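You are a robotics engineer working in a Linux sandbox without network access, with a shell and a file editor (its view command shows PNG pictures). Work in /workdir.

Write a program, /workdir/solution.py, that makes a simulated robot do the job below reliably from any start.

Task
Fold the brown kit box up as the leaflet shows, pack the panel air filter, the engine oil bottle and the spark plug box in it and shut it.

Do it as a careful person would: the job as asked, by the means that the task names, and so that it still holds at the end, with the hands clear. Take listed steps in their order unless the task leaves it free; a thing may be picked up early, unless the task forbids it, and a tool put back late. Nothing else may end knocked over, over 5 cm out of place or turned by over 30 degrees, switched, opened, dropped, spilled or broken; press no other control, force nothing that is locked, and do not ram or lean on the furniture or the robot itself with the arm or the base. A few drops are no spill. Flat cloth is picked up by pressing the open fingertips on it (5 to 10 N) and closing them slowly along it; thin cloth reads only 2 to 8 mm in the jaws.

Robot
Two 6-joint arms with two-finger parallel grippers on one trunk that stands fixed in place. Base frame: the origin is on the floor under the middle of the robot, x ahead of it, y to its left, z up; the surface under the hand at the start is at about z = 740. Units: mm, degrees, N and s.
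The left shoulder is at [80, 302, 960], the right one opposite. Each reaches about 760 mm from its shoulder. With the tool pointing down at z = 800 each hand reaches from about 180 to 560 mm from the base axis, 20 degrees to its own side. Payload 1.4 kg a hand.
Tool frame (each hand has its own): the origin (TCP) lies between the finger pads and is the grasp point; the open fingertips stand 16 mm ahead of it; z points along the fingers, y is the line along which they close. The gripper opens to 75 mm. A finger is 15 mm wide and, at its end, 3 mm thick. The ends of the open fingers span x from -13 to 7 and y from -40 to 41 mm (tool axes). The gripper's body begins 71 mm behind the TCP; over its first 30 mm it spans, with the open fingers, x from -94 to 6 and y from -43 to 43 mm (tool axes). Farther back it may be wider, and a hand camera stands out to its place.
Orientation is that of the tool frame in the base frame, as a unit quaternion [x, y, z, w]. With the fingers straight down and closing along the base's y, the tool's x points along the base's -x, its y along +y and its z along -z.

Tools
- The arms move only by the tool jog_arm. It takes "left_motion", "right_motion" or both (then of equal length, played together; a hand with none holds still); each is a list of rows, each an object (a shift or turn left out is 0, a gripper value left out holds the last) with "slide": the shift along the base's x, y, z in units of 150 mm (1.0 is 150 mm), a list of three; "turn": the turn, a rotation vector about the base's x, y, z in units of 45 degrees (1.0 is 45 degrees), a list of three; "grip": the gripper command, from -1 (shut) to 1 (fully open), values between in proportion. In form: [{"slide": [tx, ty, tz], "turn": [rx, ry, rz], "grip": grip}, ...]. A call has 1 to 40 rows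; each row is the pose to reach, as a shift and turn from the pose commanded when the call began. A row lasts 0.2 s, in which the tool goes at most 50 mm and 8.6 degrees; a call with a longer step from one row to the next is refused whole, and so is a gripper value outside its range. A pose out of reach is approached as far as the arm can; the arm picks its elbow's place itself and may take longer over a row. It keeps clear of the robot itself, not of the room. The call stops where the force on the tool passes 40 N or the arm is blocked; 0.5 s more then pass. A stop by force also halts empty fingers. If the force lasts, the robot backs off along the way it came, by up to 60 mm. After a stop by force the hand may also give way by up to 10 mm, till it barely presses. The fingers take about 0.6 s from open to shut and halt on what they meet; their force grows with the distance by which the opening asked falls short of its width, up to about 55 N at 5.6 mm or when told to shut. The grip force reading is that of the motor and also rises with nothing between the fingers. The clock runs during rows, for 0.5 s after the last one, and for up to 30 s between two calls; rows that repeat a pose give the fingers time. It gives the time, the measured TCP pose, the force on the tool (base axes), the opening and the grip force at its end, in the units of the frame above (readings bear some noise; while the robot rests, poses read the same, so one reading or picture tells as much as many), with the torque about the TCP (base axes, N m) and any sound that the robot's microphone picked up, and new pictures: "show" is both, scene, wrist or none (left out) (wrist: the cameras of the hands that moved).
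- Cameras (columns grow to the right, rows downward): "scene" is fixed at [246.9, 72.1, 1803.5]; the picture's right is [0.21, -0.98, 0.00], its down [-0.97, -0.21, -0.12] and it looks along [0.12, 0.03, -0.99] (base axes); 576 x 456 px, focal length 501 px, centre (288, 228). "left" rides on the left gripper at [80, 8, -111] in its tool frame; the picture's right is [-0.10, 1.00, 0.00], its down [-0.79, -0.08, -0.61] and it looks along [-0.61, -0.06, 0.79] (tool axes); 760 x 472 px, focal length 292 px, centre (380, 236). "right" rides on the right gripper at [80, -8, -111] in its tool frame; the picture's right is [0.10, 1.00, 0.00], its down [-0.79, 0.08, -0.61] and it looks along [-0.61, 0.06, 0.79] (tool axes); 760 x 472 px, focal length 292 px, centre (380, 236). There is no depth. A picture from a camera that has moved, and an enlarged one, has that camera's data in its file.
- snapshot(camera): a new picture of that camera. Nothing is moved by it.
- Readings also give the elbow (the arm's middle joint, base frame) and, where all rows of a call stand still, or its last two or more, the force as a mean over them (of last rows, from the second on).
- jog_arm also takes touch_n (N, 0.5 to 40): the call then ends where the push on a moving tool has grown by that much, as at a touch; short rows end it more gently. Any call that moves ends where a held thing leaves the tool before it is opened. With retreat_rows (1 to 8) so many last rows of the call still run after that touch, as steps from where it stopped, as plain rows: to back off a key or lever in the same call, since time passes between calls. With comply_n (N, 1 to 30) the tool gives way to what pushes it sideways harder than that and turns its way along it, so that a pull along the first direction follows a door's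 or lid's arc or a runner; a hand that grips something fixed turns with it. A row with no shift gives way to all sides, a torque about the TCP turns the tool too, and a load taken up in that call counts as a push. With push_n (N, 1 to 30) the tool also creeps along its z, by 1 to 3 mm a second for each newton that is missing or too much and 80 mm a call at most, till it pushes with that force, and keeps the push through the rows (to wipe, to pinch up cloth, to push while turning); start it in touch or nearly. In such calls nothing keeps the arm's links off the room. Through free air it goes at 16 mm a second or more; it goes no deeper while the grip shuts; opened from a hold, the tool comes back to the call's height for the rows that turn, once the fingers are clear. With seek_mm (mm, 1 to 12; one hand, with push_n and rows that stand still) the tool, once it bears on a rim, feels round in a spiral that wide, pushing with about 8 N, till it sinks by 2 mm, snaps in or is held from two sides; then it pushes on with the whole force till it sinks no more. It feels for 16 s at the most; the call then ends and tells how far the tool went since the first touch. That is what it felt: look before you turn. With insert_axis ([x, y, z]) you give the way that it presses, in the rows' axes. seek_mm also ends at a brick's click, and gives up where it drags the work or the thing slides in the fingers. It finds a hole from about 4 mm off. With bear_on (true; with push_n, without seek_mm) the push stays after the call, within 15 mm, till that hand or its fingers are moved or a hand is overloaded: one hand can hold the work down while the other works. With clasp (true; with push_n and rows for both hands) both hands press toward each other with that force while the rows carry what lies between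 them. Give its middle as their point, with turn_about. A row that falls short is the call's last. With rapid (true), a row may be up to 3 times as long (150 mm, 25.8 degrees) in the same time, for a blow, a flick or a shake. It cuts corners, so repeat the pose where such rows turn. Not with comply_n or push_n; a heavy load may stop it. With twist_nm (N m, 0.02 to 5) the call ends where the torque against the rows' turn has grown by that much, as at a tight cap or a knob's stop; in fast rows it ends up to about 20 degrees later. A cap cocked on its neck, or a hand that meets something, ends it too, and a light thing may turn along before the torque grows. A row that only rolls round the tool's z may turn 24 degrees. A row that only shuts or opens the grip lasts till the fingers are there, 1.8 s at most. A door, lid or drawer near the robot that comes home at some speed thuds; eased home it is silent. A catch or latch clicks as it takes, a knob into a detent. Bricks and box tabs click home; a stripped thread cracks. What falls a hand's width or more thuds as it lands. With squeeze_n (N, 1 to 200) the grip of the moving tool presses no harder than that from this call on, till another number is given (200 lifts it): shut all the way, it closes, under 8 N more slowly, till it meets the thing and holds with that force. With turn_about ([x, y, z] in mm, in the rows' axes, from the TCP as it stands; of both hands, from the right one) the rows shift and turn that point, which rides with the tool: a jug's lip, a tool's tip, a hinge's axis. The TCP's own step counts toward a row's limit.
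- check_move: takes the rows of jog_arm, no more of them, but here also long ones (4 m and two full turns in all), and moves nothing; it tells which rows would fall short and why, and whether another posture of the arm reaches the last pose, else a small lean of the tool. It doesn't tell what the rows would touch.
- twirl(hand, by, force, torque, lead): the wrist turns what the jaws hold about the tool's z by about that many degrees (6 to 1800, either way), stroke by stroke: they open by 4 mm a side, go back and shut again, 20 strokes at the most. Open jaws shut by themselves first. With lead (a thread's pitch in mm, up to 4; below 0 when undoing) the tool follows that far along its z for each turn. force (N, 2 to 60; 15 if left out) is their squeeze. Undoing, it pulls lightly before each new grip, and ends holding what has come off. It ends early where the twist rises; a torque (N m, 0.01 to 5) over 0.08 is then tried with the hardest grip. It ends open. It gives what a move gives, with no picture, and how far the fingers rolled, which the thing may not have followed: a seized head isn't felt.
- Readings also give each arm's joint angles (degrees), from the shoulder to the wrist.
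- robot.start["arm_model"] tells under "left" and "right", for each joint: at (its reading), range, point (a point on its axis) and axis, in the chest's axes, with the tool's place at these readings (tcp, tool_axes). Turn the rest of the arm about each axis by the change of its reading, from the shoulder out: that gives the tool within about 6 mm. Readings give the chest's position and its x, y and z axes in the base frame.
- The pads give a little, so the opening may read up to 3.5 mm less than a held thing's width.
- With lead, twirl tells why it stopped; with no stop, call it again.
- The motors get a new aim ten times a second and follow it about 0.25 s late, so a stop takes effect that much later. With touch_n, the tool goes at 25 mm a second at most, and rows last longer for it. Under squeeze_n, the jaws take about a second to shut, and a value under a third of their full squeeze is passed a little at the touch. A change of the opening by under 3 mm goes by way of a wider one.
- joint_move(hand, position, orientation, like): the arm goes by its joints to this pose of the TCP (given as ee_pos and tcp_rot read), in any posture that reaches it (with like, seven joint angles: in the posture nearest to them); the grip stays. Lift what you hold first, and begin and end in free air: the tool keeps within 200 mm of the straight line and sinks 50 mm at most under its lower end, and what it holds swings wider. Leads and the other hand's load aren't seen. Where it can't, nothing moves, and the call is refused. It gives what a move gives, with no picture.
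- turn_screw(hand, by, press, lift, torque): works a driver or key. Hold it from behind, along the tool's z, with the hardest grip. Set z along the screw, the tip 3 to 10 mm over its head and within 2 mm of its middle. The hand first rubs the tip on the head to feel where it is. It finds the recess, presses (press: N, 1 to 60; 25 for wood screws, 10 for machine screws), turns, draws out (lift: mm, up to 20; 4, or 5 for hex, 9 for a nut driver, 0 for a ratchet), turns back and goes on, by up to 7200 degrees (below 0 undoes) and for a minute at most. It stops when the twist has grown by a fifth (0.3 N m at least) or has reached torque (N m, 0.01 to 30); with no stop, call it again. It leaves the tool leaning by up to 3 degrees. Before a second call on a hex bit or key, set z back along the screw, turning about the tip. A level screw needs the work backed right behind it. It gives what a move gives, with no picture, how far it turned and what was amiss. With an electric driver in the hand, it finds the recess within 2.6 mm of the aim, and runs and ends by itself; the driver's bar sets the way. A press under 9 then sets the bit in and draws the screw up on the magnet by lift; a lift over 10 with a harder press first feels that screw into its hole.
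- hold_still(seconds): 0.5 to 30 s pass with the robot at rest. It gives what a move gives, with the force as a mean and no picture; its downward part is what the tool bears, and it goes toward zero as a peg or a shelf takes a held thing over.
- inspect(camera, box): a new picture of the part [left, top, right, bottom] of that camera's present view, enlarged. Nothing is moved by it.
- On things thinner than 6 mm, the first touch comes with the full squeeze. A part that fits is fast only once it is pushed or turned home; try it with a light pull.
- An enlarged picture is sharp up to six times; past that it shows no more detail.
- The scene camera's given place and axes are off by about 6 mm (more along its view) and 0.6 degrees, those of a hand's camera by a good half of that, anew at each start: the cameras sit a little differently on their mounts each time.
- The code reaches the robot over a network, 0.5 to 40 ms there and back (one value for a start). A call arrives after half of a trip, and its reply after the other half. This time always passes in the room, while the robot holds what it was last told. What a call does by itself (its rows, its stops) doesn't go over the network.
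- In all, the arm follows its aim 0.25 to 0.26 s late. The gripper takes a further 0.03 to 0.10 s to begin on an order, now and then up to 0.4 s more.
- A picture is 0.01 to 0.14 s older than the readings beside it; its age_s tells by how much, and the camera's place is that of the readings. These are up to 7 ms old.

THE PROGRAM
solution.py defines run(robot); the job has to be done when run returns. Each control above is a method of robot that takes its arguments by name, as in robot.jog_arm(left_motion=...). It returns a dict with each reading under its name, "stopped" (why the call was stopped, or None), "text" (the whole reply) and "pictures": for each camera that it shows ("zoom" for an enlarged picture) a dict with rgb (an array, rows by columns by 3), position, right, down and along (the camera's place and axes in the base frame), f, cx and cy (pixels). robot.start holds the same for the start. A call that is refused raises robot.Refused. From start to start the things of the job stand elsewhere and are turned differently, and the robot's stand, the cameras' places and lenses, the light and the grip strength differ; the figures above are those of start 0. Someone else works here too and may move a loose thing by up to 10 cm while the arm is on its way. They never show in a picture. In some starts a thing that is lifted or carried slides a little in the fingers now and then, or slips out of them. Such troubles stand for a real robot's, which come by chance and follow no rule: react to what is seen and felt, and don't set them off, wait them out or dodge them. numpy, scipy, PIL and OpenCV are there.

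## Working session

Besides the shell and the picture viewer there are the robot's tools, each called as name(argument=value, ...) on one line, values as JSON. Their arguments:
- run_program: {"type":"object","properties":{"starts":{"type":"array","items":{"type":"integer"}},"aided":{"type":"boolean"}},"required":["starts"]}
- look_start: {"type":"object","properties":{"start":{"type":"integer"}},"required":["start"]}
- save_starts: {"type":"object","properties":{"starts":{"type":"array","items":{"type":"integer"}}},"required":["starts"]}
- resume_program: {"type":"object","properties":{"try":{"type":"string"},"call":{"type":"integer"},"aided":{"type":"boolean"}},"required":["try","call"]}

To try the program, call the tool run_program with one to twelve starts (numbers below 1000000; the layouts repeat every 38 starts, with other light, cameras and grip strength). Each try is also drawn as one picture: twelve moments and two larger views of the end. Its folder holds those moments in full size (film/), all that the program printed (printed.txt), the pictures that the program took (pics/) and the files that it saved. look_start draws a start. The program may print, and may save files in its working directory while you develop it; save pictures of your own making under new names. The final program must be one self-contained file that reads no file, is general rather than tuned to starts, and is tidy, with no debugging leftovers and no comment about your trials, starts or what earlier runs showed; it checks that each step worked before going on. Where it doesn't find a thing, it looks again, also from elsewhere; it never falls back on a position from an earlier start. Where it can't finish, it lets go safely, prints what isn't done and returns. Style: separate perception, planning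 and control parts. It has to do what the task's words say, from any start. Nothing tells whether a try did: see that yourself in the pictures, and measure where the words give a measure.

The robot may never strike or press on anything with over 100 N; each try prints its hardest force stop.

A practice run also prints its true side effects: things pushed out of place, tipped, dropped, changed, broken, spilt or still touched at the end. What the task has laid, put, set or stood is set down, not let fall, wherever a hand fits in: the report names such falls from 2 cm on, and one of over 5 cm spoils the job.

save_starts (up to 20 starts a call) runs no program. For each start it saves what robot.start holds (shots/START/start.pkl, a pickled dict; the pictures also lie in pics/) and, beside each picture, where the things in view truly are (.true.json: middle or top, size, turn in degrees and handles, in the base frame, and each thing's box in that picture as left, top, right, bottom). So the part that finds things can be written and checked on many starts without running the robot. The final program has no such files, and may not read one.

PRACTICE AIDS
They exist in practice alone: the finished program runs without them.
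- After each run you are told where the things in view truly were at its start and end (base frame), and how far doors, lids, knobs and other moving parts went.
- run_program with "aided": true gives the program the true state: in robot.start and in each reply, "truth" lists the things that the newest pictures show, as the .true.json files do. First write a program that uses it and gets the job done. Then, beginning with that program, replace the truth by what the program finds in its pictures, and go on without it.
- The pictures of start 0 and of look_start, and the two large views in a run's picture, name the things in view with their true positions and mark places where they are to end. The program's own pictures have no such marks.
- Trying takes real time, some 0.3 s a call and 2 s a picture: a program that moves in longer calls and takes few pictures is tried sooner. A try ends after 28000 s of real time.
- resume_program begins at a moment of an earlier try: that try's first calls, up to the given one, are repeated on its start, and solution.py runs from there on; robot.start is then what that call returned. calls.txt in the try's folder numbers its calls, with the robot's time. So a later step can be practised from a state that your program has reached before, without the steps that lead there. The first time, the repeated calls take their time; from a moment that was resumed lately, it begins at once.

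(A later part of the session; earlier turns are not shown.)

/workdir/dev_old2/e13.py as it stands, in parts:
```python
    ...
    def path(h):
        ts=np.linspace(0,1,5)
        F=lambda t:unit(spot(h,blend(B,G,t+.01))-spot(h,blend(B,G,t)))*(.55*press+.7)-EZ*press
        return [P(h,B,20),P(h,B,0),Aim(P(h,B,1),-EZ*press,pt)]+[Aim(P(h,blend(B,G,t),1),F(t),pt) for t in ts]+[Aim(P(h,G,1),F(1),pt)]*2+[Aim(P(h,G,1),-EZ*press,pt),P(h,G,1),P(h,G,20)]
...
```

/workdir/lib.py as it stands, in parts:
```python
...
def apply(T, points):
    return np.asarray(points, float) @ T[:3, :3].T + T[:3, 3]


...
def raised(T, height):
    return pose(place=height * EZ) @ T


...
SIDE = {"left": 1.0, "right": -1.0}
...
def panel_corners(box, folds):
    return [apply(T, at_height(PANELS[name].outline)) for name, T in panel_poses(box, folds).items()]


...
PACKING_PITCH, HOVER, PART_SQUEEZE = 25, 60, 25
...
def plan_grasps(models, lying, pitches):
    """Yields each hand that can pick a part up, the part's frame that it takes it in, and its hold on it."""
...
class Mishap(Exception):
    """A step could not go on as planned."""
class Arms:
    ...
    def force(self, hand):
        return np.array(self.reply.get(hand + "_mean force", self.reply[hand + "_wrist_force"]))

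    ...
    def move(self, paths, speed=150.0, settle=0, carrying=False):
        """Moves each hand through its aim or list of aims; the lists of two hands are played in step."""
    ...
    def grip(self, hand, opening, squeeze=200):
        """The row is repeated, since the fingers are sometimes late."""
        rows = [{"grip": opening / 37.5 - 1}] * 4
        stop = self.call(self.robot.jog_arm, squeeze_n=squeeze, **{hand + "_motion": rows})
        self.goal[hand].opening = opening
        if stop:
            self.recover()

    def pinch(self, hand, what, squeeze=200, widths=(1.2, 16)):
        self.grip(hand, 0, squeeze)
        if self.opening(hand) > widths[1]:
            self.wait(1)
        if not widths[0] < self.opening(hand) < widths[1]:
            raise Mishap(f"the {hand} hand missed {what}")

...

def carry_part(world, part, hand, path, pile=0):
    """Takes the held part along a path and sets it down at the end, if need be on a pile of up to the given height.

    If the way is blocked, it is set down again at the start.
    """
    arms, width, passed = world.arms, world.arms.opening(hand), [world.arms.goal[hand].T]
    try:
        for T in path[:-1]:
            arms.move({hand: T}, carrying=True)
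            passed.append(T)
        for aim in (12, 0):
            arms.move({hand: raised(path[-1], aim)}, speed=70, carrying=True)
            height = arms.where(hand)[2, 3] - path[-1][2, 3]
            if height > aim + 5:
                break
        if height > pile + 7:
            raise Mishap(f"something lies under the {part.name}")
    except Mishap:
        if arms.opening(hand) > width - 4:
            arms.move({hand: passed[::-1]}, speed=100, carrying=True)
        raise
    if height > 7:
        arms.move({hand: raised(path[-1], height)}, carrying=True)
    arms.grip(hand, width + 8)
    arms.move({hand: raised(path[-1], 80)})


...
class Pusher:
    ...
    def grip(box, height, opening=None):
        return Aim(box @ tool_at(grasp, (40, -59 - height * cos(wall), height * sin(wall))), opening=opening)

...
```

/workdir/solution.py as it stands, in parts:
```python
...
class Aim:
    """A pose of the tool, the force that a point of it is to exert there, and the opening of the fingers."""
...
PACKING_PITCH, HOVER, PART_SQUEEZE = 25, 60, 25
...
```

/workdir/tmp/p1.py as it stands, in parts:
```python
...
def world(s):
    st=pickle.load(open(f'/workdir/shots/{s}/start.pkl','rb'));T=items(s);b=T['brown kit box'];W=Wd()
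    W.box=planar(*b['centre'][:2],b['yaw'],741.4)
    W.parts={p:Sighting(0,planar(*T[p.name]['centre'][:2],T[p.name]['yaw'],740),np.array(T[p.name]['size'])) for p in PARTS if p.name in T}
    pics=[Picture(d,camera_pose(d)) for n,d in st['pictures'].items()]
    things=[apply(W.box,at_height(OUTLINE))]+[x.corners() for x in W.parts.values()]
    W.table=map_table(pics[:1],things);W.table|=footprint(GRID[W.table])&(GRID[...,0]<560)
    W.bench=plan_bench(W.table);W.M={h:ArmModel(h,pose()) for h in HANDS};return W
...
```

```bash
cd /workdir && for r in 130_start30105 116_start12102 116_start11400 130_start30077 100_start63; do echo == $r; awk '/pack the panel/{p=1} /fold the wings/{p=0} p' runs/$r/detail.txt | grep -E "^# true|carry_part [lr]\[-?[0-9] " | grep -E "air\[|oil\[|plug\[|true" | awk '/true/{if(!s)print substr($0,1,30); s=1; next} {print}' | sed 's/carry_part //' | grep -vE "\[[-0-9]+ [-0-9]+ (5[0-9]|7[0-9]|8[0-9])\]F" | cut -c1-130; done; grep -n "HAND_CORNERS =" -A2 src/*.py; grep -n "^MOUTH" -A1 src/*.py
```

```text
== 130_start30105
388 l[-9 451 43]F[-2 0 2]o47.5 air[397 458 788]-168t0
392 l[3 43 24]F[3 -1 -1]o47.3 air[414 51 767]-179t11
393 l[3 43 14]F[3 -2 -5]o47.3 air[415 51 758]-179t10
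394 l[3 43 15]F[0 0 0]o55.3 air[415 52 753]-179t0
# true (419.2,3.2,-89.4) F=85 
415 r[1 46 24]F[-1 2 1]o43.5 oil[415 -38 771]-180t10
416 r[0 45 12]F[2 -2 -1]o43.5 oil[415 -38 760]-180t10
417 r[0 45 11]F[-1 1 0]o51.7 oil[415 -39 755]-179t0
438 l[1 -1 20]F[0 -1 -1]o23.5 plug[414 8 768]-179t1
439 l[1 0 9]F[0 1 0]o23.5 plug[414 9 757]-179t1
440 l[1 -1 8]F[0 0 0]o31.5 air[416 58 753]178t0
== 116_start12102
429 l[2 43 26]F[2 -2 -1]o47.5 air[433 47 771]-177t10
430 l[1 44 14]F[0 0 -1]o47.5 air[433 47 759]-177t10
431 l[1 44 13]F[0 0 -1]o55.4 air[433 48 753]-177t0
# true (425.4,-1.0,-87.4) F=86
451 r[0 44 60]F[1 1 -1]o43.5 oil[436 -38 806]3t10
452 r[0 46 25]F[1 0 -1]o43.5 oil[436 -39 770]3t10
453 r[0 47 12]F[3 -2 -4]o43.5 oil[436 -40 759]3t10
454 r[1 46 13]F[0 0 0]o51.7 oil[437 -41 755]3t0
471 l[0 457 40]F[0 0 2]o23.5 plug[409 461 788]12t0
475 l[2 -1 20]F[2 -2 -1]o23.5 plug[437 5 768]3t0
476 l[2 -1 8]F[0 0 0]o23.5 plug[437 5 756]3t0
477 l[2 -1 8]F[2 -2 -1]o31.5 air[434 54 753]-179t0 oil[437 -45 755]4t0
== 116_start11400
384 l[1 43 24]F[-1 0 0]o47.6 air[426 38 770]179t10
385 l[2 43 12]F[0 0 -1]o47.6 air[427 37 757]179t10
386 l[1 43 12]F[0 0 -1]o55.4 air[427 39 753]179t0
# true (423.0,-0.6,-90.7) F=87
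407 r[1 45 23]F[1 0 -1]o43.5 oil[427 -49 771]-180t10
408 r[1 45 11]F[2 -1 -3]o43.5 oil[427 -49 759]-180t10
409 r[1 45 11]F[2 -2 -1]o51.7 oil[427 -50 755]-179t0
430 l[1 -1 21]F[0 0 0]o23.5 plug[427 -6 768]179t0
431 l[1 0 8]F[0 0 -2]o23.5 plug[427 -6 756]179t0
432 l[1 -1 8]F[2 -2 -1]o31.6 air[428 44 753]176t0 oil[428 -54 755]-176t0
== 130_start30077
420 l[1 42 24]F[0 -1 -1]o47.5 air[422 45 769]0t10
421 l[1 42 12]F[1 0 -4]o47.5 air[422 46 757]0t10
422 l[2 43 12]F[1 -1 -2]o55.5 air[422 47 753]0t0
# true (423.8,-0.8,-89.8) F=86
439 r[-5 524 41]F[0 0 2]o43.5 oil[422 -522 787]-16t0
443 r[-1 43 24]F[2 -2 0]o43.5 oil[423 -41 770]0t10
444 r[0 43 12]F[1 -1 -2]o43.5 oil[424 -40 759]0t10
445 r[-1 44 10]F[-1 1 0]o51.5 oil[424 -41 755]0t0
466 l[0 -1 20]F[0 0 -1]o23.5 plug[420 2 766]1t0
467 l[0 0 9]F[-1 1 -3]o23.5 plug[419 2 755]1t0
468 l[-1 -1 7]F[2 -2 -1]o31.5 air[423 52 753]-2t0 oil[424 -47 755]2t0
== 100_start63
418 l[1 44 13]F[1 0 -4]o47.2 air[443 49 757]180t10
419 l[0 45 12]F[0 0 -1]o55.2 air[443 50 753]179t0
# true (427.3,1.3,-90.1) F=86 
439 r[2 45 13]F[1 0 -5]o43.5 oil[442 -39 759]-179t10
440 r[2 45 14]F[0 0 0]o51.4 oil[443 -40 755]-179t0
470 l[1 -1 10]F[1 1 -4]o23.3 plug[442 4 755]-180t0
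471 l[2 -1 8]F[0 0 -1]o31.5 air[444 56 753]177t0 oil[444 -44 755]-177t0
src/b_arm.py:20:HAND_CORNERS = np.array([(x, y * s, z) for s in (1, -1) for x, y, z in (
src/b_arm.py-21-    (6, 0, 16), (6, 45, -55), (-94, 45, -55), (-94, 45, -101), (6, 45, -101), (97, 22, -104), (97, 22, -134),
src/b_arm.py-22-    (-10, 35, -190))], float)
src/d_see.py:14:MOUTH = at_height(np.dstack(np.meshgrid(np.arange(-82.0, 83), np.arange(-56.0, 57))), WALL)  # the box's open top
src/d_see.py-15-
```

```bash
cd /workdir && cp -r src src_130 && ./ed <<'E'
sub('''def busy_cells(blank, bench):''','''def plan_packing(world, sighting):
    """The grasp, at best by the hand on the part's side, that keeps the hand clear of the open box; or None."""
    corners = np.vstack(panel_corners(world.box, world.folds))

    def worth(grasp):
        hand, frame, hold = grasp
        return min(room_around(frame @ hold, corners), 25) + 20 * (SIDE[hand] * frame[1, 3] > 0)

    return max(plan_grasps(world.arms.model, sighting.pose, (PACKING_PITCH, 35)), key=worth, default=None)


def busy_cells(blank, bench):''')
sub('''def room_between(models, poses):''','''def room_around(T, points):
    """The least gap between some points and an open hand with its camera, taken as balls."""
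    balls = apply(T, [(-10, 0, -20), (-50, 0, -78), (-44, 0, -150), (85, 0, -118)])
    return (np.linalg.norm(points[:, None] - balls, axis=2) - (45, 65, 50, 30)).min()


def room_between(models, poses):''')
sub('''    grasp = next(plan_grasps(world.arms.model, seen.pose, (PACKING_PITCH, 35)), None)
''','''    grasp = plan_packing(world, seen)
''')
sub('''found @ hold]})
    arms.pinch(hand, f"the {part.name}"''','''found @ hold]})
    if np.linalg.norm(arms.force(hand)) > 18:
        raise Mishap(f"the hand met something on its way down to the {part.name}")
    arms.pinch(hand, f"the {part.name}"''')
sub('''    arms.grip(hand, width + 8)
    arms.move({hand: raised(path[-1], 80)})''','''    arms.grip(hand, width + max(4, width / 6))
    arms.move({hand: raised(path[-1], 80)})''')
E
cat tmp/m1.py; W=200 ./dt 090_start8 95 104; ./mk 'USE_TRUTH=False; RESUME=("130_start30100",407)'
```

```text
def main(W):
    s=_next(W)
    try: s.skill(W,*s.arguments)
    except Mishap as m: print('MISHAP',m)
97 take_part SW l[-63 328 67]F[4 1 0]o0.0 
98 take_part l[-64 327 66]F[3 1 -1]o75.0 
 find 99 spark cam z 883 misfit 0.9 err (2.2,0.3,-0.1) [85 24 24]
100 take_part l[-67 325 15]F[8 3 -22]o74.5 
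101 take_part l[-56 326 9]F[3 2 -14]o23.6 air[589 242 750]167t0 plug[537 280 752]-128t0
102 carry_part l[-66 323 41]F[0 0 1]o23.6 plug[526 282 782]-128t2
103 carry_part l[-50 425 41]F[4 3 0]o23.6 plug[588 367 783]-177t2
104 carry_part l[-50 424 9]F[0 -1 -10]o23.6 plug[587 367 752]-176t1
```

resume_program(try="130_start30100", call=407, aided=true)

```text
start 30100: the program ran to its end; ended at 677 s after 79 calls; force stops 2, the hardest at 43 N; side effects: none; picture: runs/131_start30100/film.png
truly, at the start (base frame, mm): brown kit box middle [531.0, -28.0, 741.0], turned 101.0 degrees; panel air filter middle [554.0, 335.0, 750.0], turned -80.0 degrees; brown kit box inside top [527.0, -29.0, 743.0], turned 101.0 degrees; engine oil bottle middle [545.0, -376.0, 752.0], turned -52.0 degrees; spark plug box middle [684.0, 139.0, 752.0], turned 87.0 degrees; brown kit box tuck flap middle [279.0, -77.0, 741.0], turned to -0.0 degrees (shut 90.0, open 0.0); brown kit box left lid wing middle [378.0, -163.0, 741.0], turned to 0.0 degrees (shut 90.0, open 0.0); brown kit box lid middle [360.0, -61.0, 741.0], turned to -0.0 degrees (shut 90.0, open 0.0); brown kit box left back ear middle [468.0, -158.0, 741.0], turned to 0.0 degrees (shut 90.0, open 0.0); brown kit box back wall middle [445.0, -45.0, 741.0], turned to -0.0 degrees (shut 90.0, open 0.0); brown kit box right lid wing middle [339.0, 40.0, 741.0], turned to 0.0 degrees (shut 90.0, open 0.0); brown kit box left outer wall middle [554.0, -148.0, 741.0], turned to -0.0 degrees (shut 90.0, open 0.0); brown kit box right back ear middle [424.0, 70.0, 741.0], turned to 0.0 degrees (shut 90.0, open 0.0); brown kit box left wall top middle [561.0, -180.0, 741.0], turned to 0.0 degrees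 (shut 90.0, open 0.0); brown kit box left inner wall middle [567.0, -211.0, 741.0], turned to 0.0 degrees (shut 90.0, open 0.0); brown kit box right outer wall middle [508.0, 92.0, 741.0], turned to -0.0 degrees (shut 90.0, open 0.0)
truly, at the end (base frame, mm): brown kit box middle [429.0, -1.0, 741.0], turned -90.0 degrees; engine oil bottle middle [431.0, -52.0, 755.0], turned 3.0 degrees; spark plug box middle [428.0, -3.0, 755.0], turned -179.0 degrees; brown kit box left wall top middle [428.0, 89.0, 800.0], turned to 87.6 degrees (shut 90.0, open 0.0); brown kit box right wall top middle [429.0, -92.0, 799.0], turned to 92.6 degrees (shut 90.0, open 0.0); brown kit box right front ear middle [394.0, -92.0, 771.0], turned to 89.5 degrees (shut 90.0, open 0.0); brown kit box left outer wall middle [428.0, 92.0, 771.0], turned to 89.5 degrees (shut 90.0, open 0.0); brown kit box right outer wall middle [429.0, -95.0, 771.0], turned to 89.5 degrees (shut 90.0, open 0.0); brown kit box left inner wall middle [428.0, 85.0, 771.0], turned to 91.7 degrees (shut 90.0, open 0.0); brown kit box right inner wall middle [429.0, -88.0, 771.0], turned to 86.7 degrees (shut 90.0, open 0.0); brown kit box left lid wing middle [431.0, 81.0, 776.0], turned to 88.9 degrees (shut 90.0, open 0.0); brown kit box right lid wing middle [432.0, -84.0, 776.0], turned to 88.9 degrees (shut 90.0, open 0.0)
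truly, parts that move: brown kit box tuck flap turns from 90 (shut) to 0 (open) degrees: -0 at the start, -1.1 to 106.6 on the way, 84.9 at the end; brown kit box left lid wing turns from 90 (shut) to 0 (open) degrees: 0 at the start, 0 to 94.1 on the way, 88.9 at the end; brown kit box lid turns from 90 (shut) to 0 (open) degrees: -0 at the start, -25.7 to 94.2 on the way, 94.2 at the end; brown kit box left back ear turns from 90 (shut) to 0 (open) degrees: 0 at the start, -3.1 to 172 on the way, 89.5 at the end; brown kit box back wall turns from 90 (shut) to 0 (open) degrees: -0 at the start, -0 to 138.2 on the way, 88.1 at the end; brown kit box right lid wing turns from 90 (shut) to 0 (open) degrees: 0 at the start, -0.9 to 89.9 on the way, 88.9 at the end; brown kit box left outer wall turns from 90 (shut) to 0 (open) degrees: -0 at the start, -0 to 90.8 on the way, 89.5 at the end; brown kit box right back ear turns from 90 (shut) to 0 (open) degrees: 0 at the start, -5.6 to 171.2 on the way, 89.5 at the end
```

```bash
cd /workdir && diff -r src_130 src; ./sm 131; W=200 ./dt 131_start30100 400 430 | head -40
```

```text
diff -r src_130/b_arm.py src/b_arm.py
139a140,145
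> def room_around(T, points):
>     """The least gap between some points and an open hand with its camera, taken as balls."""
>     balls = apply(T, [(-10, 0, -20), (-50, 0, -78), (-44, 0, -150), (85, 0, -118)])
>     return (np.linalg.norm(points[:, None] - balls, axis=2) - (45, 65, 50, 30)).min()
> 
> 
diff -r src_130/f_plan.py src/f_plan.py
174a175,185
> def plan_packing(world, sighting):
>     """The grasp, at best by the hand on the part's side, that keeps the hand clear of the open box; or None."""
>     corners = np.vstack(panel_corners(world.box, world.folds))
> 
>     def worth(grasp):
>         hand, frame, hold = grasp
>         return min(room_around(frame @ hold, corners), 25) + 20 * (SIDE[hand] * frame[1, 3] > 0)
> 
>     return max(plan_grasps(world.arms.model, sighting.pose, (PACKING_PITCH, 35)), key=worth, default=None)
> 
> 
diff -r src_130/h_skills.py src/h_skills.py
23a24,25
>     if np.linalg.norm(arms.force(hand)) > 18:
>         raise Mishap(f"the hand met something on its way down to the {part.name}")
51c53
<     arms.grip(hand, width + 8)
---
>     arms.grip(hand, width + max(4, width / 6))
83c85
<     grasp = next(plan_grasps(world.arms.model, seen.pose, (PACKING_PITCH, 35)), None)
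---
>     grasp = plan_packing(world, seen)
30100: lid=94 tuck=85 Lw=89 Rw=89  cl=0 rolls=0 tk=1 
408 take_part SW l[121 179 67]F[5 0 0]o0.0 
409 take_part l[120 178 68]F[0 0 0]o75.0 
410 sight_part l[120 178 68]F[1 0 0]o75.0 
 find 411 spark cam z 871 misfit 1.8 err (2.9,-1.2,0.4) [85 24 24]
412 take_part l[115 181 6]F[-2 0 -1]o75.0 
413 take_part l[115 181 5]F[1 0 -1]o23.5 
414 carry_part l[115 181 42]F[1 0 1]o23.5 plug[539 178 788]84t0
415 carry_part l[-11 171 78]F[1 -2 2]o23.5 plug[417 170 824]-179t1
416 carry_part l[-6 -2 79]F[4 -4 0]o23.5 plug[422 -4 825]-180t0
417 carry_part l[1 -1 54]F[1 1 -1]o23.5 plug[429 -3 800]-180t0
418 carry_part l[1 -1 21]F[1 0 -1]o23.5 plug[428 -3 767]-180t0
419 carry_part l[0 -1 9]F[1 -2 -4]o23.5 plug[428 -3 755]-180t0
420 carry_part l[1 -2 9]F[2 -2 -1]o27.5 air[429 46 753]-2t0 oil[431 -51 755]3t0
421 carry_part l[2 -1 88]F[0 0 2]o27.5 
422 pack_part l[-39 170 118]F[-2 2 0]o27.5 
423 rest SW 
424 rest l[-177 360 259]F[-1 0 0]o0.0 
# 431 584s fold the wings in and lower the lid
```

View /workdir/runs/131_start30100/film.png

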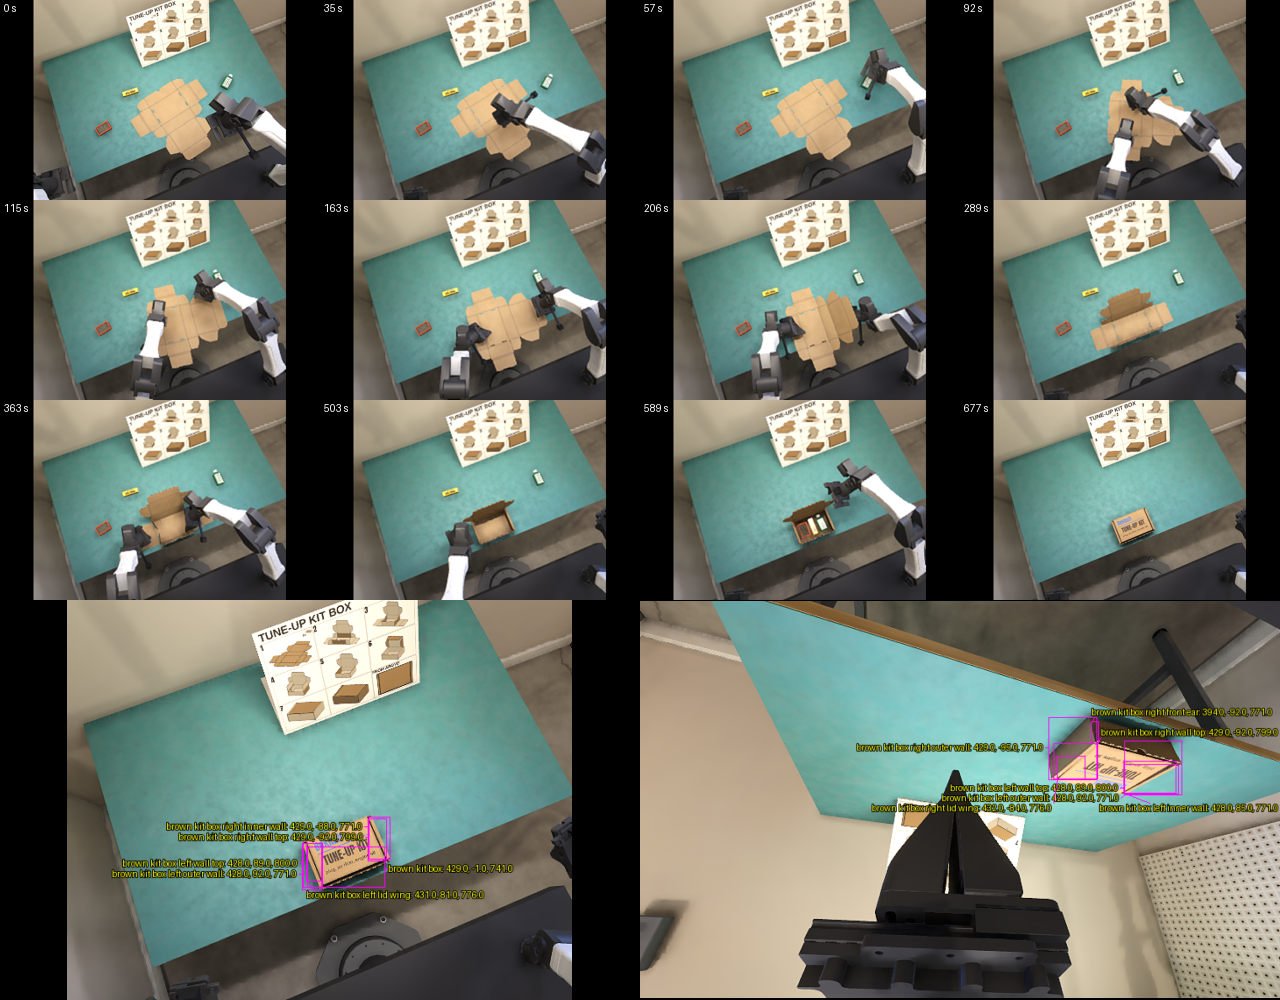

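```bash
cd /workdir && ./ed <<'E'
sub('''    arms.move({hand: [raised(found @ hold, seen.size[2] + 8), found @ hold]})
    if np.linalg.norm(arms.force(hand)) > 18:
        raise Mishap(f"the hand met something on its way down to the {part.name}")
    arms.pinch(hand, f"the {part.name}", PART_SQUEEZE, (seen.size[1] - 6, seen.size[1] + 6))
''','''    _, width, height = seen.size
    arms.move({hand: [Aim(raised(found @ hold, height + 8), opening=min(width + 30, 75)), found @ hold]})
    bumped = np.linalg.norm(arms.force(hand)) > 18
    arms.pinch(hand, f"the {part.name}", PART_SQUEEZE, (width - 6, width + 6))
    if bumped:
        raise Mishap(f"the hand pushed something on its way down to the {part.name}")
''')
E
./mk final; awk 'length>120' solution.py; grep -nEi "truth|harness|debug|open\(|TODO|trial|start [0-9]" solution.py; sed -n 1,30p solution.py; sed -n 150,340p src/h_skills.py
```

```text
"""Folds the kit box from its flat blank, packs the three service parts and shuts the lid.

The parts below are: models (geometry, arm, box), perception, planning, control (arms, skills) and the job.
Units are mm, degrees, N and s. A pose is a 4 x 4 matrix, in the base frame unless something else is said.
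"""
import collections
import contextlib
import itertools
import re
from typing import NamedTuple

import cv2
import numpy as np
from scipy.optimize import least_squares
from scipy.spatial.transform import Rotation

# ======================================================================================================
# Models: geometry
# ======================================================================================================

EX, EY, EZ = np.eye(3)
TABLE = 740.0


def sin(degrees):
    return np.sin(np.radians(degrees))


def cos(degrees):
    return np.cos(np.radians(degrees))
        self.arms.move({self.hand: self.above(12)}, settle=2)
        self.arms.move({self.hand: [self.above(-1.5), self.against()]}, speed=80)

    def leave(self, height=80, outward=0):
        self.arms.move({self.hand: [self.above(0), self.above(12), self.above(height, outward)]})


def pry(world, hand, pin, length, stages, lift, opening, curl=0.0):
    """Lifts a flat flap by friction on its cut edge, so far that it keeps a gap for a fingertip.

    The outer finger does that, across from the pin. Each stage is an angle to reach and a thrust on the edge.
    """
    arms, side = world.arms, Side(world.box, hand)

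    def pad(angle, gap=0, height=0, force=(0, 0, 0)):
        radius = length * (1 - curl * (angle / 40) ** 2) + gap
        place = arc(pin.place[0], 59, radius, angle, CARD / 2) + height * EZ
        return side.aim(place, (0, 5.5), (0, opening / 2, 16), force, opening)

    arms.swing(hand, pad(0, 6, 70).T)
    arms.move({hand: pad(0, 5, 10)}, settle=1)
    level = arms.feel_table({hand: pad(0, 5).T})[hand]
    for top, thrust in stages:
        arms.move({hand: [pad(0, 5, level - 1), pad(0, -8, level - 1)]}, speed=40)
        angles = np.r_[0, np.linspace(0, top, 5)]
        forces = [arc_force(angle, lift * min(1, angle / 14) - 3 * (angle == 0), thrust) for angle in angles]
        arms.move({hand: [pad(angle, 0, level, force) for angle, force in zip(angles, forces)],
                   pin.hand: [pin.against(force) for force in forces]}, speed=90)
        arms.move({hand: [pad(top / 3, force=arc_force(0, 0, thrust / 2)), pad(top / 4, 8)],
                   pin.hand: [pin.against()] * 2}, speed=80)
    arms.move({hand: [pad(0, 14, 45), pad(0, 20, 130)]})


def pry_front_wall(world):
    pin = Pin(world, "right", (-25, 20, 0), (15, 25), (6, 0, 16), 22)
    world.arms.swing(pin.hand, pin.above(90).T)
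    pin.take()
    pry(world, "left", pin, 58.4, ((22, 14), (29, 12)), lift=4.7, opening=70)
    pin.leave(90)


def pry_lid(world):
    pin = Pin(world, "left", (-20, 15, 0), (20, 55))
    world.arms.swing(pin.hand, pin.above(80).T)
    pin.take()
    pry(world, "right", pin, WALL + LID + TUCK, ((26, 7.5), (42, 7)), lift=1.3, opening=40, curl=0.08)
    pin.leave()


class Pusher:
    """A shut hand whose tip gets under the front or back wall and turns it about its crease."""
    NEAREST = 350  # any nearer to the robot, the hand's camera would meet the base plate

    def __init__(self, world, hand, u, last_lean):
        self.arms, self.hand, self.side = world.arms, hand, Side(world.box, hand)
        self.u, self.last_lean = u, last_lean

    def tip(self, v, z, lean=58, force=(0, 0, 0)):
        """Far out to the side the wrist is turned toward the robot, away from what stands at the table's back."""
        u = max(self.u, self.NEAREST - self.side.point((0, v, 0))[0])
        return self.side.aim((u, v, z), (20, lean, np.interp(v, (200, 290), (0, -22))), (3, 0, 16), force, 0)

    def behind(self, angle, force=(0, 0, 0)):
        return self.tip(*arc(0, 59, 49, angle, 4)[1:], np.interp(angle, (20, 138), (58, self.last_lean)), force)

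    def wedge(self, pin):
        self.arms.move({self.hand: self.tip(126, 3)}, speed=80)
        self.arms.move({self.hand: [self.tip(116, 3), self.tip(108, 4)],
                        pin.hand: [pin.against(), pin.against((0, -8, 0))]}, speed=60)

    def turn(self, pin, first, last):
        angles = np.linspace(first, last, 2 + int((last - first) / 10))
        forces = [arc_force(angle, min(5.3, (angle - first) / 4 + 1)) for angle in angles]
        self.arms.move({self.hand: list(map(self.behind, angles, forces)), pin.hand: list(map(pin.against, forces))},
                       speed=80)

    def release(self, pin, last):
        angles = np.linspace(last, 0.45 * last, 6)[1:]
        self.arms.move({self.hand: list(map(self.behind, angles)), pin.hand: [pin.against()] * 5}, speed=100)


def fold_back_wall(world):
    """Lifts the lid out of the way and bends the back wall well past upright, since it springs back."""
    arms, push = world.arms, Pusher(world, "right", -20, 35)
    pin = Pin(world, "left", (-10, 5, 0), (0, 50), (0, 2, 16))
    arms.swing(pin.hand, pin.above(80).T)
    arms.swing(push.hand, push.tip(330, 70, 50).T)
    pin.take()
    arms.move({push.hand: [push.tip(315, 20, 50), push.tip(300, 8)]}, settle=1)
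    lifting = ((20, 140), (40, 140), (58, 130), (66, 95), (66, 40))
    arms.move({push.hand: [push.tip(255, 12)] + [push.tip(*arc(0, 117, r, angle, 3)[1:]) for angle, r in lifting]})
    push.wedge(pin)
    push.turn(pin, 12, 80)
    push.release(pin, 80)
    pin.leave(15)
    pin = Pin(world, "left", (-10, 45, 0), (0, 54), (0, 2, 16))
    pin.take()
    push.turn(pin, 40, 145)
    pin.leave(25, 30)
    arms.move({pin.hand: [pin.side.aim(arc(-10, -14, 95, angle, 3) + 36 * EZ, (10, 70)) for angle in (15, 35, 55, 70)]})
    arms.wait(3)
    arms.move({pin.hand: pin.above(40, 30)})
    pin.take()
    push.release(pin, 145)
    arms.move({push.hand: [push.tip(140, 30), push.tip(260, 80, 40)]})
    pin.leave(70, 100)


def over_the_lid(world):
    """The way of the right hand to the middle of the box that lies crosswise."""
    side = Side(world.box, "right")
    return [side.aim((-60, 260, 260), (28, 20)).T, side.aim((-35, 10, 250), (28, 0)).T]


def fold_front_wall(world):
    arms, push = world.arms, Pusher(world, "left", -30, 52)
    pin = Pin(world, "right", (-30, 10, 0), (28, 0), (6, 0, 16))
    arms.swing(push.hand, push.tip(170, 80).T)
    arms.move({pin.hand: over_the_lid(world) + [pin.above(150)]})
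    pin.take()
    arms.move({push.hand: push.tip(140, 25)}, settle=1)
    push.wedge(pin)
    push.turn(pin, 12, 145)
    arms.wait(8)
    push.release(pin, 145)
    arms.move({push.hand: [push.tip(140, 40), push.tip(200, 120, 40)]})
    pin.leave(100)
    arms.move({pin.hand: over_the_lid(world)[::-1]})


def carry_box(world):
    """Takes the box by its front wall and sets it down facing the robot."""
    arms, start, goal, wall = world.arms, world.box, world.bench.facing, world.folds["front"]
    crosswise = apart(start, goal)[1] > 40
    grasp = rot(EX, 90 - wall) @ rot(EY, 25) @ rot(EZ, 180) @ DOWN

    def grip(box, height, opening=None):
        return Aim(box @ tool_at(grasp, (40, -59 - height * cos(wall), height * sin(wall))), opening=opening)

    if crosswise:
        arms.move({"right": over_the_lid(world)})
    else:
        arms.swing("right", grip(start, 110).T)
    arms.move({"right": grip(start, 90, 60)}, settle=1)
    arms.move({"right": grip(start, 30)})
    arms.pinch("right", "the front wall")
    arms.move({"right": [grip(blend(start, goal, t), 31) for t in np.linspace(0, 1, 9)]}, speed=80, carrying=True)
    world.box = goal
    arms.grip("right", 50)
    arms.move({"right": grip(goal, 120)})


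# ======================================================================================================
# Control: the ears and the side walls
# ======================================================================================================

# Pitch, lean, turn and roll of the hand with the back (1) or front (-1) ear at 0, 60, 110 and 150 degrees.
EAR_STANCES = {1: ((10, 35, 35, 38), (55, 45, 20, 5), (0, 0, 0, 0), (0, -15, -45, -60)),
               -1: ((35, 25, 5, -5), (10, 20, 25, 24), (0, 0, 0, 0), (-60, -55, -40, -20))}


def ear_aim(side, end, angle, push=0):
    """The shut fingertips behind the back or front ear as it stands at an angle."""
    wall, radius, height = 80 - 4 * end, np.interp(angle, (60, 110), (44, 41)), np.interp(angle, (80, 140), (24, 10))
    _, v, inward = arc(0, 90, radius, angle, 4)
    place = end * (59 + height * cos(wall) - inward * sin(wall)), v, height * sin(wall) + inward * cos(wall)
    stance = [np.interp(angle, (0, 60, 110, 150), values) for values in EAR_STANCES[end]]
    return side.aim(place, stance, force=(-end * push * cos(angle), -push * sin(angle), 0), opening=0)


def fold_ears(world, hand):
    """Lays those ears of one side that still stand out flat against their walls, from where they spring back."""
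    arms, side = world.arms, Side(world.box, hand)
    pin = Pin(world, other(hand), (-10, 125, 0), (20, 30), press=14)
    arms.swing(pin.hand, pin.above(90).T)
    pin.take()

    def fold(end, far, near):
        start = ear_aim(side, end, -25)
        arms.swing(hand, pose(place=side.vector(far)) @ start.T)
        arms.move({hand: [Aim(pose(place=side.vector(near)) @ start.T, opening=0), start]})
        arms.move({hand: [ear_aim(side, end, angle, np.clip(angle / 15, 0, 1.5)) for angle in range(-10, 171, 15)]})
        arms.wait(6)

    if world.folds[hand + " back ear"] < EAR_IN:
        fold(1, (-10, 50, 65), (0, 30, 0))
        easing_off = [ear_aim(side, 1, angle) for angle in range(150, 59, -15)]
        arms.move({hand: easing_off + [side.aim((0, 150, 80), (30, 30))]})
    if world.folds[hand + " front ear"] < EAR_IN:
        fold(-1, (0, 0, 80), (0, 0, 45))
        way_back = ((150, 8), (130, 18), (110, 20), (90, 22), (90, 70))
```

run_program(starts=[40170,40365,40326,40989,40482,41262,40209,40638,40794,41106,41301,41457])

```text
start 40170: the program ran to its end; ended at 667 s after 479 calls; force stops 2, the hardest at 40 N; side effects: none; picture: runs/132_start40170/film.png
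truly, at the start (base frame, mm): brown kit box middle [531.0, -28.0, 741.0], turned 101.0 degrees; panel air filter middle [554.0, 335.0, 750.0], turned -80.0 degrees; brown kit box inside top [527.0, -29.0, 743.0], turned 101.0 degrees; engine oil bottle middle [545.0, -376.0, 752.0], turned -52.0 degrees; spark plug box middle [684.0, 139.0, 752.0], turned 87.0 degrees; brown kit box tuck flap middle [279.0, -77.0, 741.0], turned to -0.0 degrees (shut 90.0, open 0.0); brown kit box left lid wing middle [378.0, -163.0, 741.0], turned to 0.0 degrees (shut 90.0, open 0.0); brown kit box lid middle [360.0, -61.0, 741.0], turned to -0.0 degrees (shut 90.0, open 0.0); brown kit box back wall middle [445.0, -45.0, 741.0], turned to -0.0 degrees (shut 90.0, open 0.0); brown kit box left back ear middle [468.0, -158.0, 741.0], turned to 0.0 degrees (shut 90.0, open 0.0); brown kit box right lid wing middle [339.0, 40.0, 741.0], turned to 0.0 degrees (shut 90.0, open 0.0); brown kit box right back ear middle [424.0, 70.0, 741.0], turned to 0.0 degrees (shut 90.0, open 0.0); brown kit box right inner wall middle [496.0, 155.0, 741.0], turned to 0.0 degrees (shut 90.0, open 0.0); brown kit box right wall top middle [502.0, 124.0, 741.0], turned to 0.0 degrees (shut 90.0, open 0.0); brown kit box left outer wall middle [554.0, -148.0, 741.0], turned to -0.0 degrees (shut 90.0, open 0.0); brown kit box right outer wall middle [508.0, 92.0, 741.0], turned to -0.0 degrees (shut 90.0, open 0.0)
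truly, at the end (base frame, mm): brown kit box middle [436.0, -4.0, 741.0], turned -88.0 degrees; engine oil bottle middle [442.0, -54.0, 755.0], turned 6.0 degrees; spark plug box middle [438.0, -5.0, 755.0], turned -178.0 degrees; brown kit box left wall top middle [432.0, 86.0, 800.0], turned to 87.3 degrees (shut 90.0, open 0.0); brown kit box right front ear middle [404.0, -96.0, 772.0], turned to 89.5 degrees (shut 90.0, open 0.0); brown kit box left front ear middle [397.0, 84.0, 772.0], turned to 89.5 degrees (shut 90.0, open 0.0); brown kit box right wall top middle [440.0, -94.0, 799.0], turned to 92.8 degrees (shut 90.0, open 0.0); brown kit box left outer wall middle [432.0, 89.0, 771.0], turned to 89.5 degrees (shut 90.0, open 0.0); brown kit box right outer wall middle [440.0, -98.0, 771.0], turned to 89.5 degrees (shut 90.0, open 0.0); brown kit box left inner wall middle [433.0, 82.0, 771.0], turned to 92.0 degrees (shut 90.0, open 0.0); brown kit box left lid wing middle [436.0, 78.0, 776.0], turned to 88.9 degrees (shut 90.0, open 0.0); brown kit box right inner wall middle [439.0, -91.0, 771.0], turned to 86.5 degrees (shut 90.0, open 0.0); brown kit box right lid wing middle [442.0, -86.0, 776.0], turned to 88.9 degrees (shut 90.0, open 0.0)
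truly, parts that move: brown kit box tuck flap turns from 90 (shut) to 0 (open) degrees: -0 at the start, -1.2 to 106.2 on the way, 85.2 at the end; brown kit box left lid wing turns from 90 (shut) to 0 (open) degrees: 0 at the start, -0.7 to 92.8 on the way, 88.9 at the end; brown kit box lid turns from 90 (shut) to 0 (open) degrees: -0 at the start, -27.4 to 94 on the way, 93.9 at the end; brown kit box back wall turns from 90 (shut) to 0 (open) degrees: -0 at the start, -0 to 138.9 on the way, 88.4 at the end; brown kit box left back ear turns from 90 (shut) to 0 (open) degrees: 0 at the start, -3.1 to 172 on the way, 89.5 at the end; brown kit box right lid wing turns from 90 (shut) to 0 (open) degrees: 0 at the start, 0 to 92 on the way, 88.9 at the end; brown kit box right back ear turns from 90 (shut) to 0 (open) degrees: 0 at the start, -6.9 to 169 on the way, 89.5 at the end; brown kit box right inner wall turns from 90 (shut) to 0 (open) degrees: 0 at the start, 0 to 107.9 on the way, 86.5 at the end
The box is folded, packed and shut.

start 40365: the program ran to its end; ended at 690 s after 505 calls; force stops 0; side effects: none; picture: runs/132_start40365/film.png
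truly, at the start (base frame, mm): brown kit box middle [463.0, 31.0, 741.0], turned -121.0 degrees; panel air filter middle [358.0, 297.0, 750.0], turned 96.0 degrees; brown kit box inside top [467.0, 29.0, 743.0], turned -121.0 degrees; engine oil bottle middle [567.0, -331.0, 752.0], turned -145.0 degrees; spark plug box middle [698.0, 150.0, 752.0], turned -91.0 degrees; brown kit box right inner wall middle [368.0, -129.0, 741.0], turned to 0.0 degrees (shut 90.0, open 0.0); brown kit box right wall top middle [384.0, -102.0, 741.0], turned to 0.0 degrees (shut 90.0, open 0.0); brown kit box front wall middle [388.0, 76.0, 741.0], turned to 0.0 degrees (shut 90.0, open 0.0); brown kit box right front ear middle [330.0, -24.0, 741.0], turned to -0.0 degrees (shut 90.0, open 0.0); brown kit box right outer wall middle [401.0, -74.0, 741.0], turned to -0.0 degrees (shut 90.0, open 0.0); brown kit box left front ear middle [448.0, 175.0, 741.0], turned to -0.0 degrees (shut 90.0, open 0.0); brown kit box right back ear middle [479.0, -113.0, 741.0], turned to 0.0 degrees (shut 90.0, open 0.0); brown kit box left outer wall middle [526.0, 136.0, 741.0], turned to -0.0 degrees (shut 90.0, open 0.0); brown kit box left wall top middle [543.0, 164.0, 741.0], turned to 0.0 degrees (shut 90.0, open 0.0); brown kit box right lid wing middle [562.0, -148.0, 741.0], turned to 0.0 degrees (shut 90.0, open 0.0); brown kit box back wall middle [539.0, -14.0, 741.0], turned to -0.0 degrees (shut 90.0, open 0.0)
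truly, at the end (base frame, mm): brown kit box middle [416.0, 3.0, 741.0], turned -89.0 degrees; engine oil bottle middle [418.0, -46.0, 755.0], turned -176.0 degrees; spark plug box middle [417.0, 2.0, 755.0], turned -179.0 degrees; brown kit box left wall top middle [414.0, 93.0, 799.0], turned to 91.5 degrees (shut 90.0, open 0.0); brown kit box left front ear middle [378.0, 92.0, 772.0], turned to 89.5 degrees (shut 90.0, open 0.0); brown kit box right front ear middle [382.0, -88.0, 772.0], turned to 89.5 degrees (shut 90.0, open 0.0); brown kit box right wall top middle [418.0, -87.0, 799.0], turned to 92.6 degrees (shut 90.0, open 0.0); brown kit box left outer wall middle [413.0, 96.0, 771.0], turned to 89.5 degrees (shut 90.0, open 0.0); brown kit box right outer wall middle [418.0, -91.0, 771.0], turned to 89.5 degrees (shut 90.0, open 0.0); brown kit box left inner wall middle [414.0, 89.0, 771.0], turned to 87.8 degrees (shut 90.0, open 0.0); brown kit box left lid wing middle [416.0, 85.0, 776.0], turned to 88.9 degrees (shut 90.0, open 0.0); brown kit box right inner wall middle [418.0, -84.0, 771.0], turned to 86.7 degrees (shut 90.0, open 0.0); brown kit box right lid wing middle [421.0, -80.0, 776.0], turned to 88.9 degrees (shut 90.0, open 0.0)
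truly, parts that move: brown kit box right inner wall turns from 90 (shut) to 0 (open) degrees: 0 at the start, 0 to 111.2 on the way, 86.7 at the end; brown kit box right wall top turns from 90 (shut) to 0 (open) degrees: 0 at the start, 0 to 93.3 on the way, 92.6 at the end; brown kit box front wall turns from 90 (shut) to 0 (open) degrees: 0 at the start, 0 to 141.6 on the way, 84.7 at the end; brown kit box right front ear turns from 90 (shut) to 0 (open) degrees: -0 at the start, -14.3 to 172 on the way, 89.5 at the end; brown kit box right outer wall turns from 90 (shut) to 0 (open) degrees: -0 at the start, -0 to 90.7 on the way, 89.5 at the end; brown kit box left front ear turns from 90 (shut) to 0 (open) degrees: -0 at the start, -14.3 to 172 on the way, 89.5 at the end; brown kit box right back ear turns from 90 (shut) to 0 (open) degrees: 0 at the start, -7 to 172 on the way, 89.5 at the end; brown kit box left outer wall turns from 90 (shut) to 0 (open) degrees: -0 at the start, -0 to 90.7 on the way, 89.5 at the end
The box is folded, packed and shut.

start 40326: the program ran to its end; ended at 677 s after 488 calls; force stops 0; side effects: none; picture: runs/132_start40326/film.png
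truly, at the start (base frame, mm): brown kit box middle [441.0, -35.0, 741.0], turned -117.0 degrees; panel air filter middle [589.0, 245.0, 750.0], turned 175.0 degrees; brown kit box inside top [445.0, -37.0, 743.0], turned -117.0 degrees; engine oil bottle middle [386.0, -354.0, 752.0], turned 75.0 degrees; spark plug box middle [448.0, 241.0, 752.0], turned -133.0 degrees; brown kit box right front ear middle [312.0, -100.0, 741.0], turned to -0.0 degrees (shut 90.0, open 0.0); brown kit box right inner wall middle [357.0, -202.0, 741.0], turned to 0.0 degrees (shut 90.0, open 0.0); brown kit box right wall top middle [371.0, -173.0, 741.0], turned to 0.0 degrees (shut 90.0, open 0.0); brown kit box right outer wall middle [386.0, -145.0, 741.0], turned to -0.0 degrees (shut 90.0, open 0.0); brown kit box right back ear middle [466.0, -178.0, 741.0], turned to 0.0 degrees (shut 90.0, open 0.0); brown kit box front wall middle [363.0, 4.0, 741.0], turned to 0.0 degrees (shut 90.0, open 0.0); brown kit box back wall middle [520.0, -75.0, 741.0], turned to -0.0 degrees (shut 90.0, open 0.0); brown kit box right lid wing middle [551.0, -207.0, 741.0], turned to 0.0 degrees (shut 90.0, open 0.0); brown kit box left front ear middle [417.0, 107.0, 741.0], turned to -0.0 degrees (shut 90.0, open 0.0); brown kit box lid middle [597.0, -114.0, 741.0], turned to -0.0 degrees (shut 90.0, open 0.0); brown kit box left outer wall middle [497.0, 74.0, 741.0], turned to -0.0 degrees (shut 90.0, open 0.0)
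truly, at the end (base frame, mm): brown kit box middle [439.0, 1.0, 741.0], turned -87.0 degrees; engine oil bottle middle [442.0, -48.0, 755.0], turned 5.0 degrees; spark plug box middle [443.0, 0.0, 755.0], turned -177.0 degrees; brown kit box left wall top middle [435.0, 91.0, 800.0], turned to 88.7 degrees (shut 90.0, open 0.0); brown kit box left front ear middle [399.0, 89.0, 771.0], turned to 89.5 degrees (shut 90.0, open 0.0); brown kit box right front ear middle [407.0, -91.0, 771.0], turned to 89.5 degrees (shut 90.0, open 0.0); brown kit box right wall top middle [443.0, -89.0, 799.0], turned to 93.4 degrees (shut 90.0, open 0.0); brown kit box left outer wall middle [434.0, 94.0, 771.0], turned to 89.5 degrees (shut 90.0, open 0.0); brown kit box right outer wall middle [443.0, -93.0, 771.0], turned to 89.5 degrees (shut 90.0, open 0.0); brown kit box left inner wall middle [435.0, 87.0, 771.0], turned to 90.6 degrees (shut 90.0, open 0.0); brown kit box left lid wing middle [439.0, 83.0, 776.0], turned to 88.9 degrees (shut 90.0, open 0.0); brown kit box right inner wall middle [442.0, -86.0, 771.0], turned to 85.9 degrees (shut 90.0, open 0.0); brown kit box right lid wing middle [447.0, -81.0, 776.0], turned to 88.9 degrees (shut 90.0, open 0.0)
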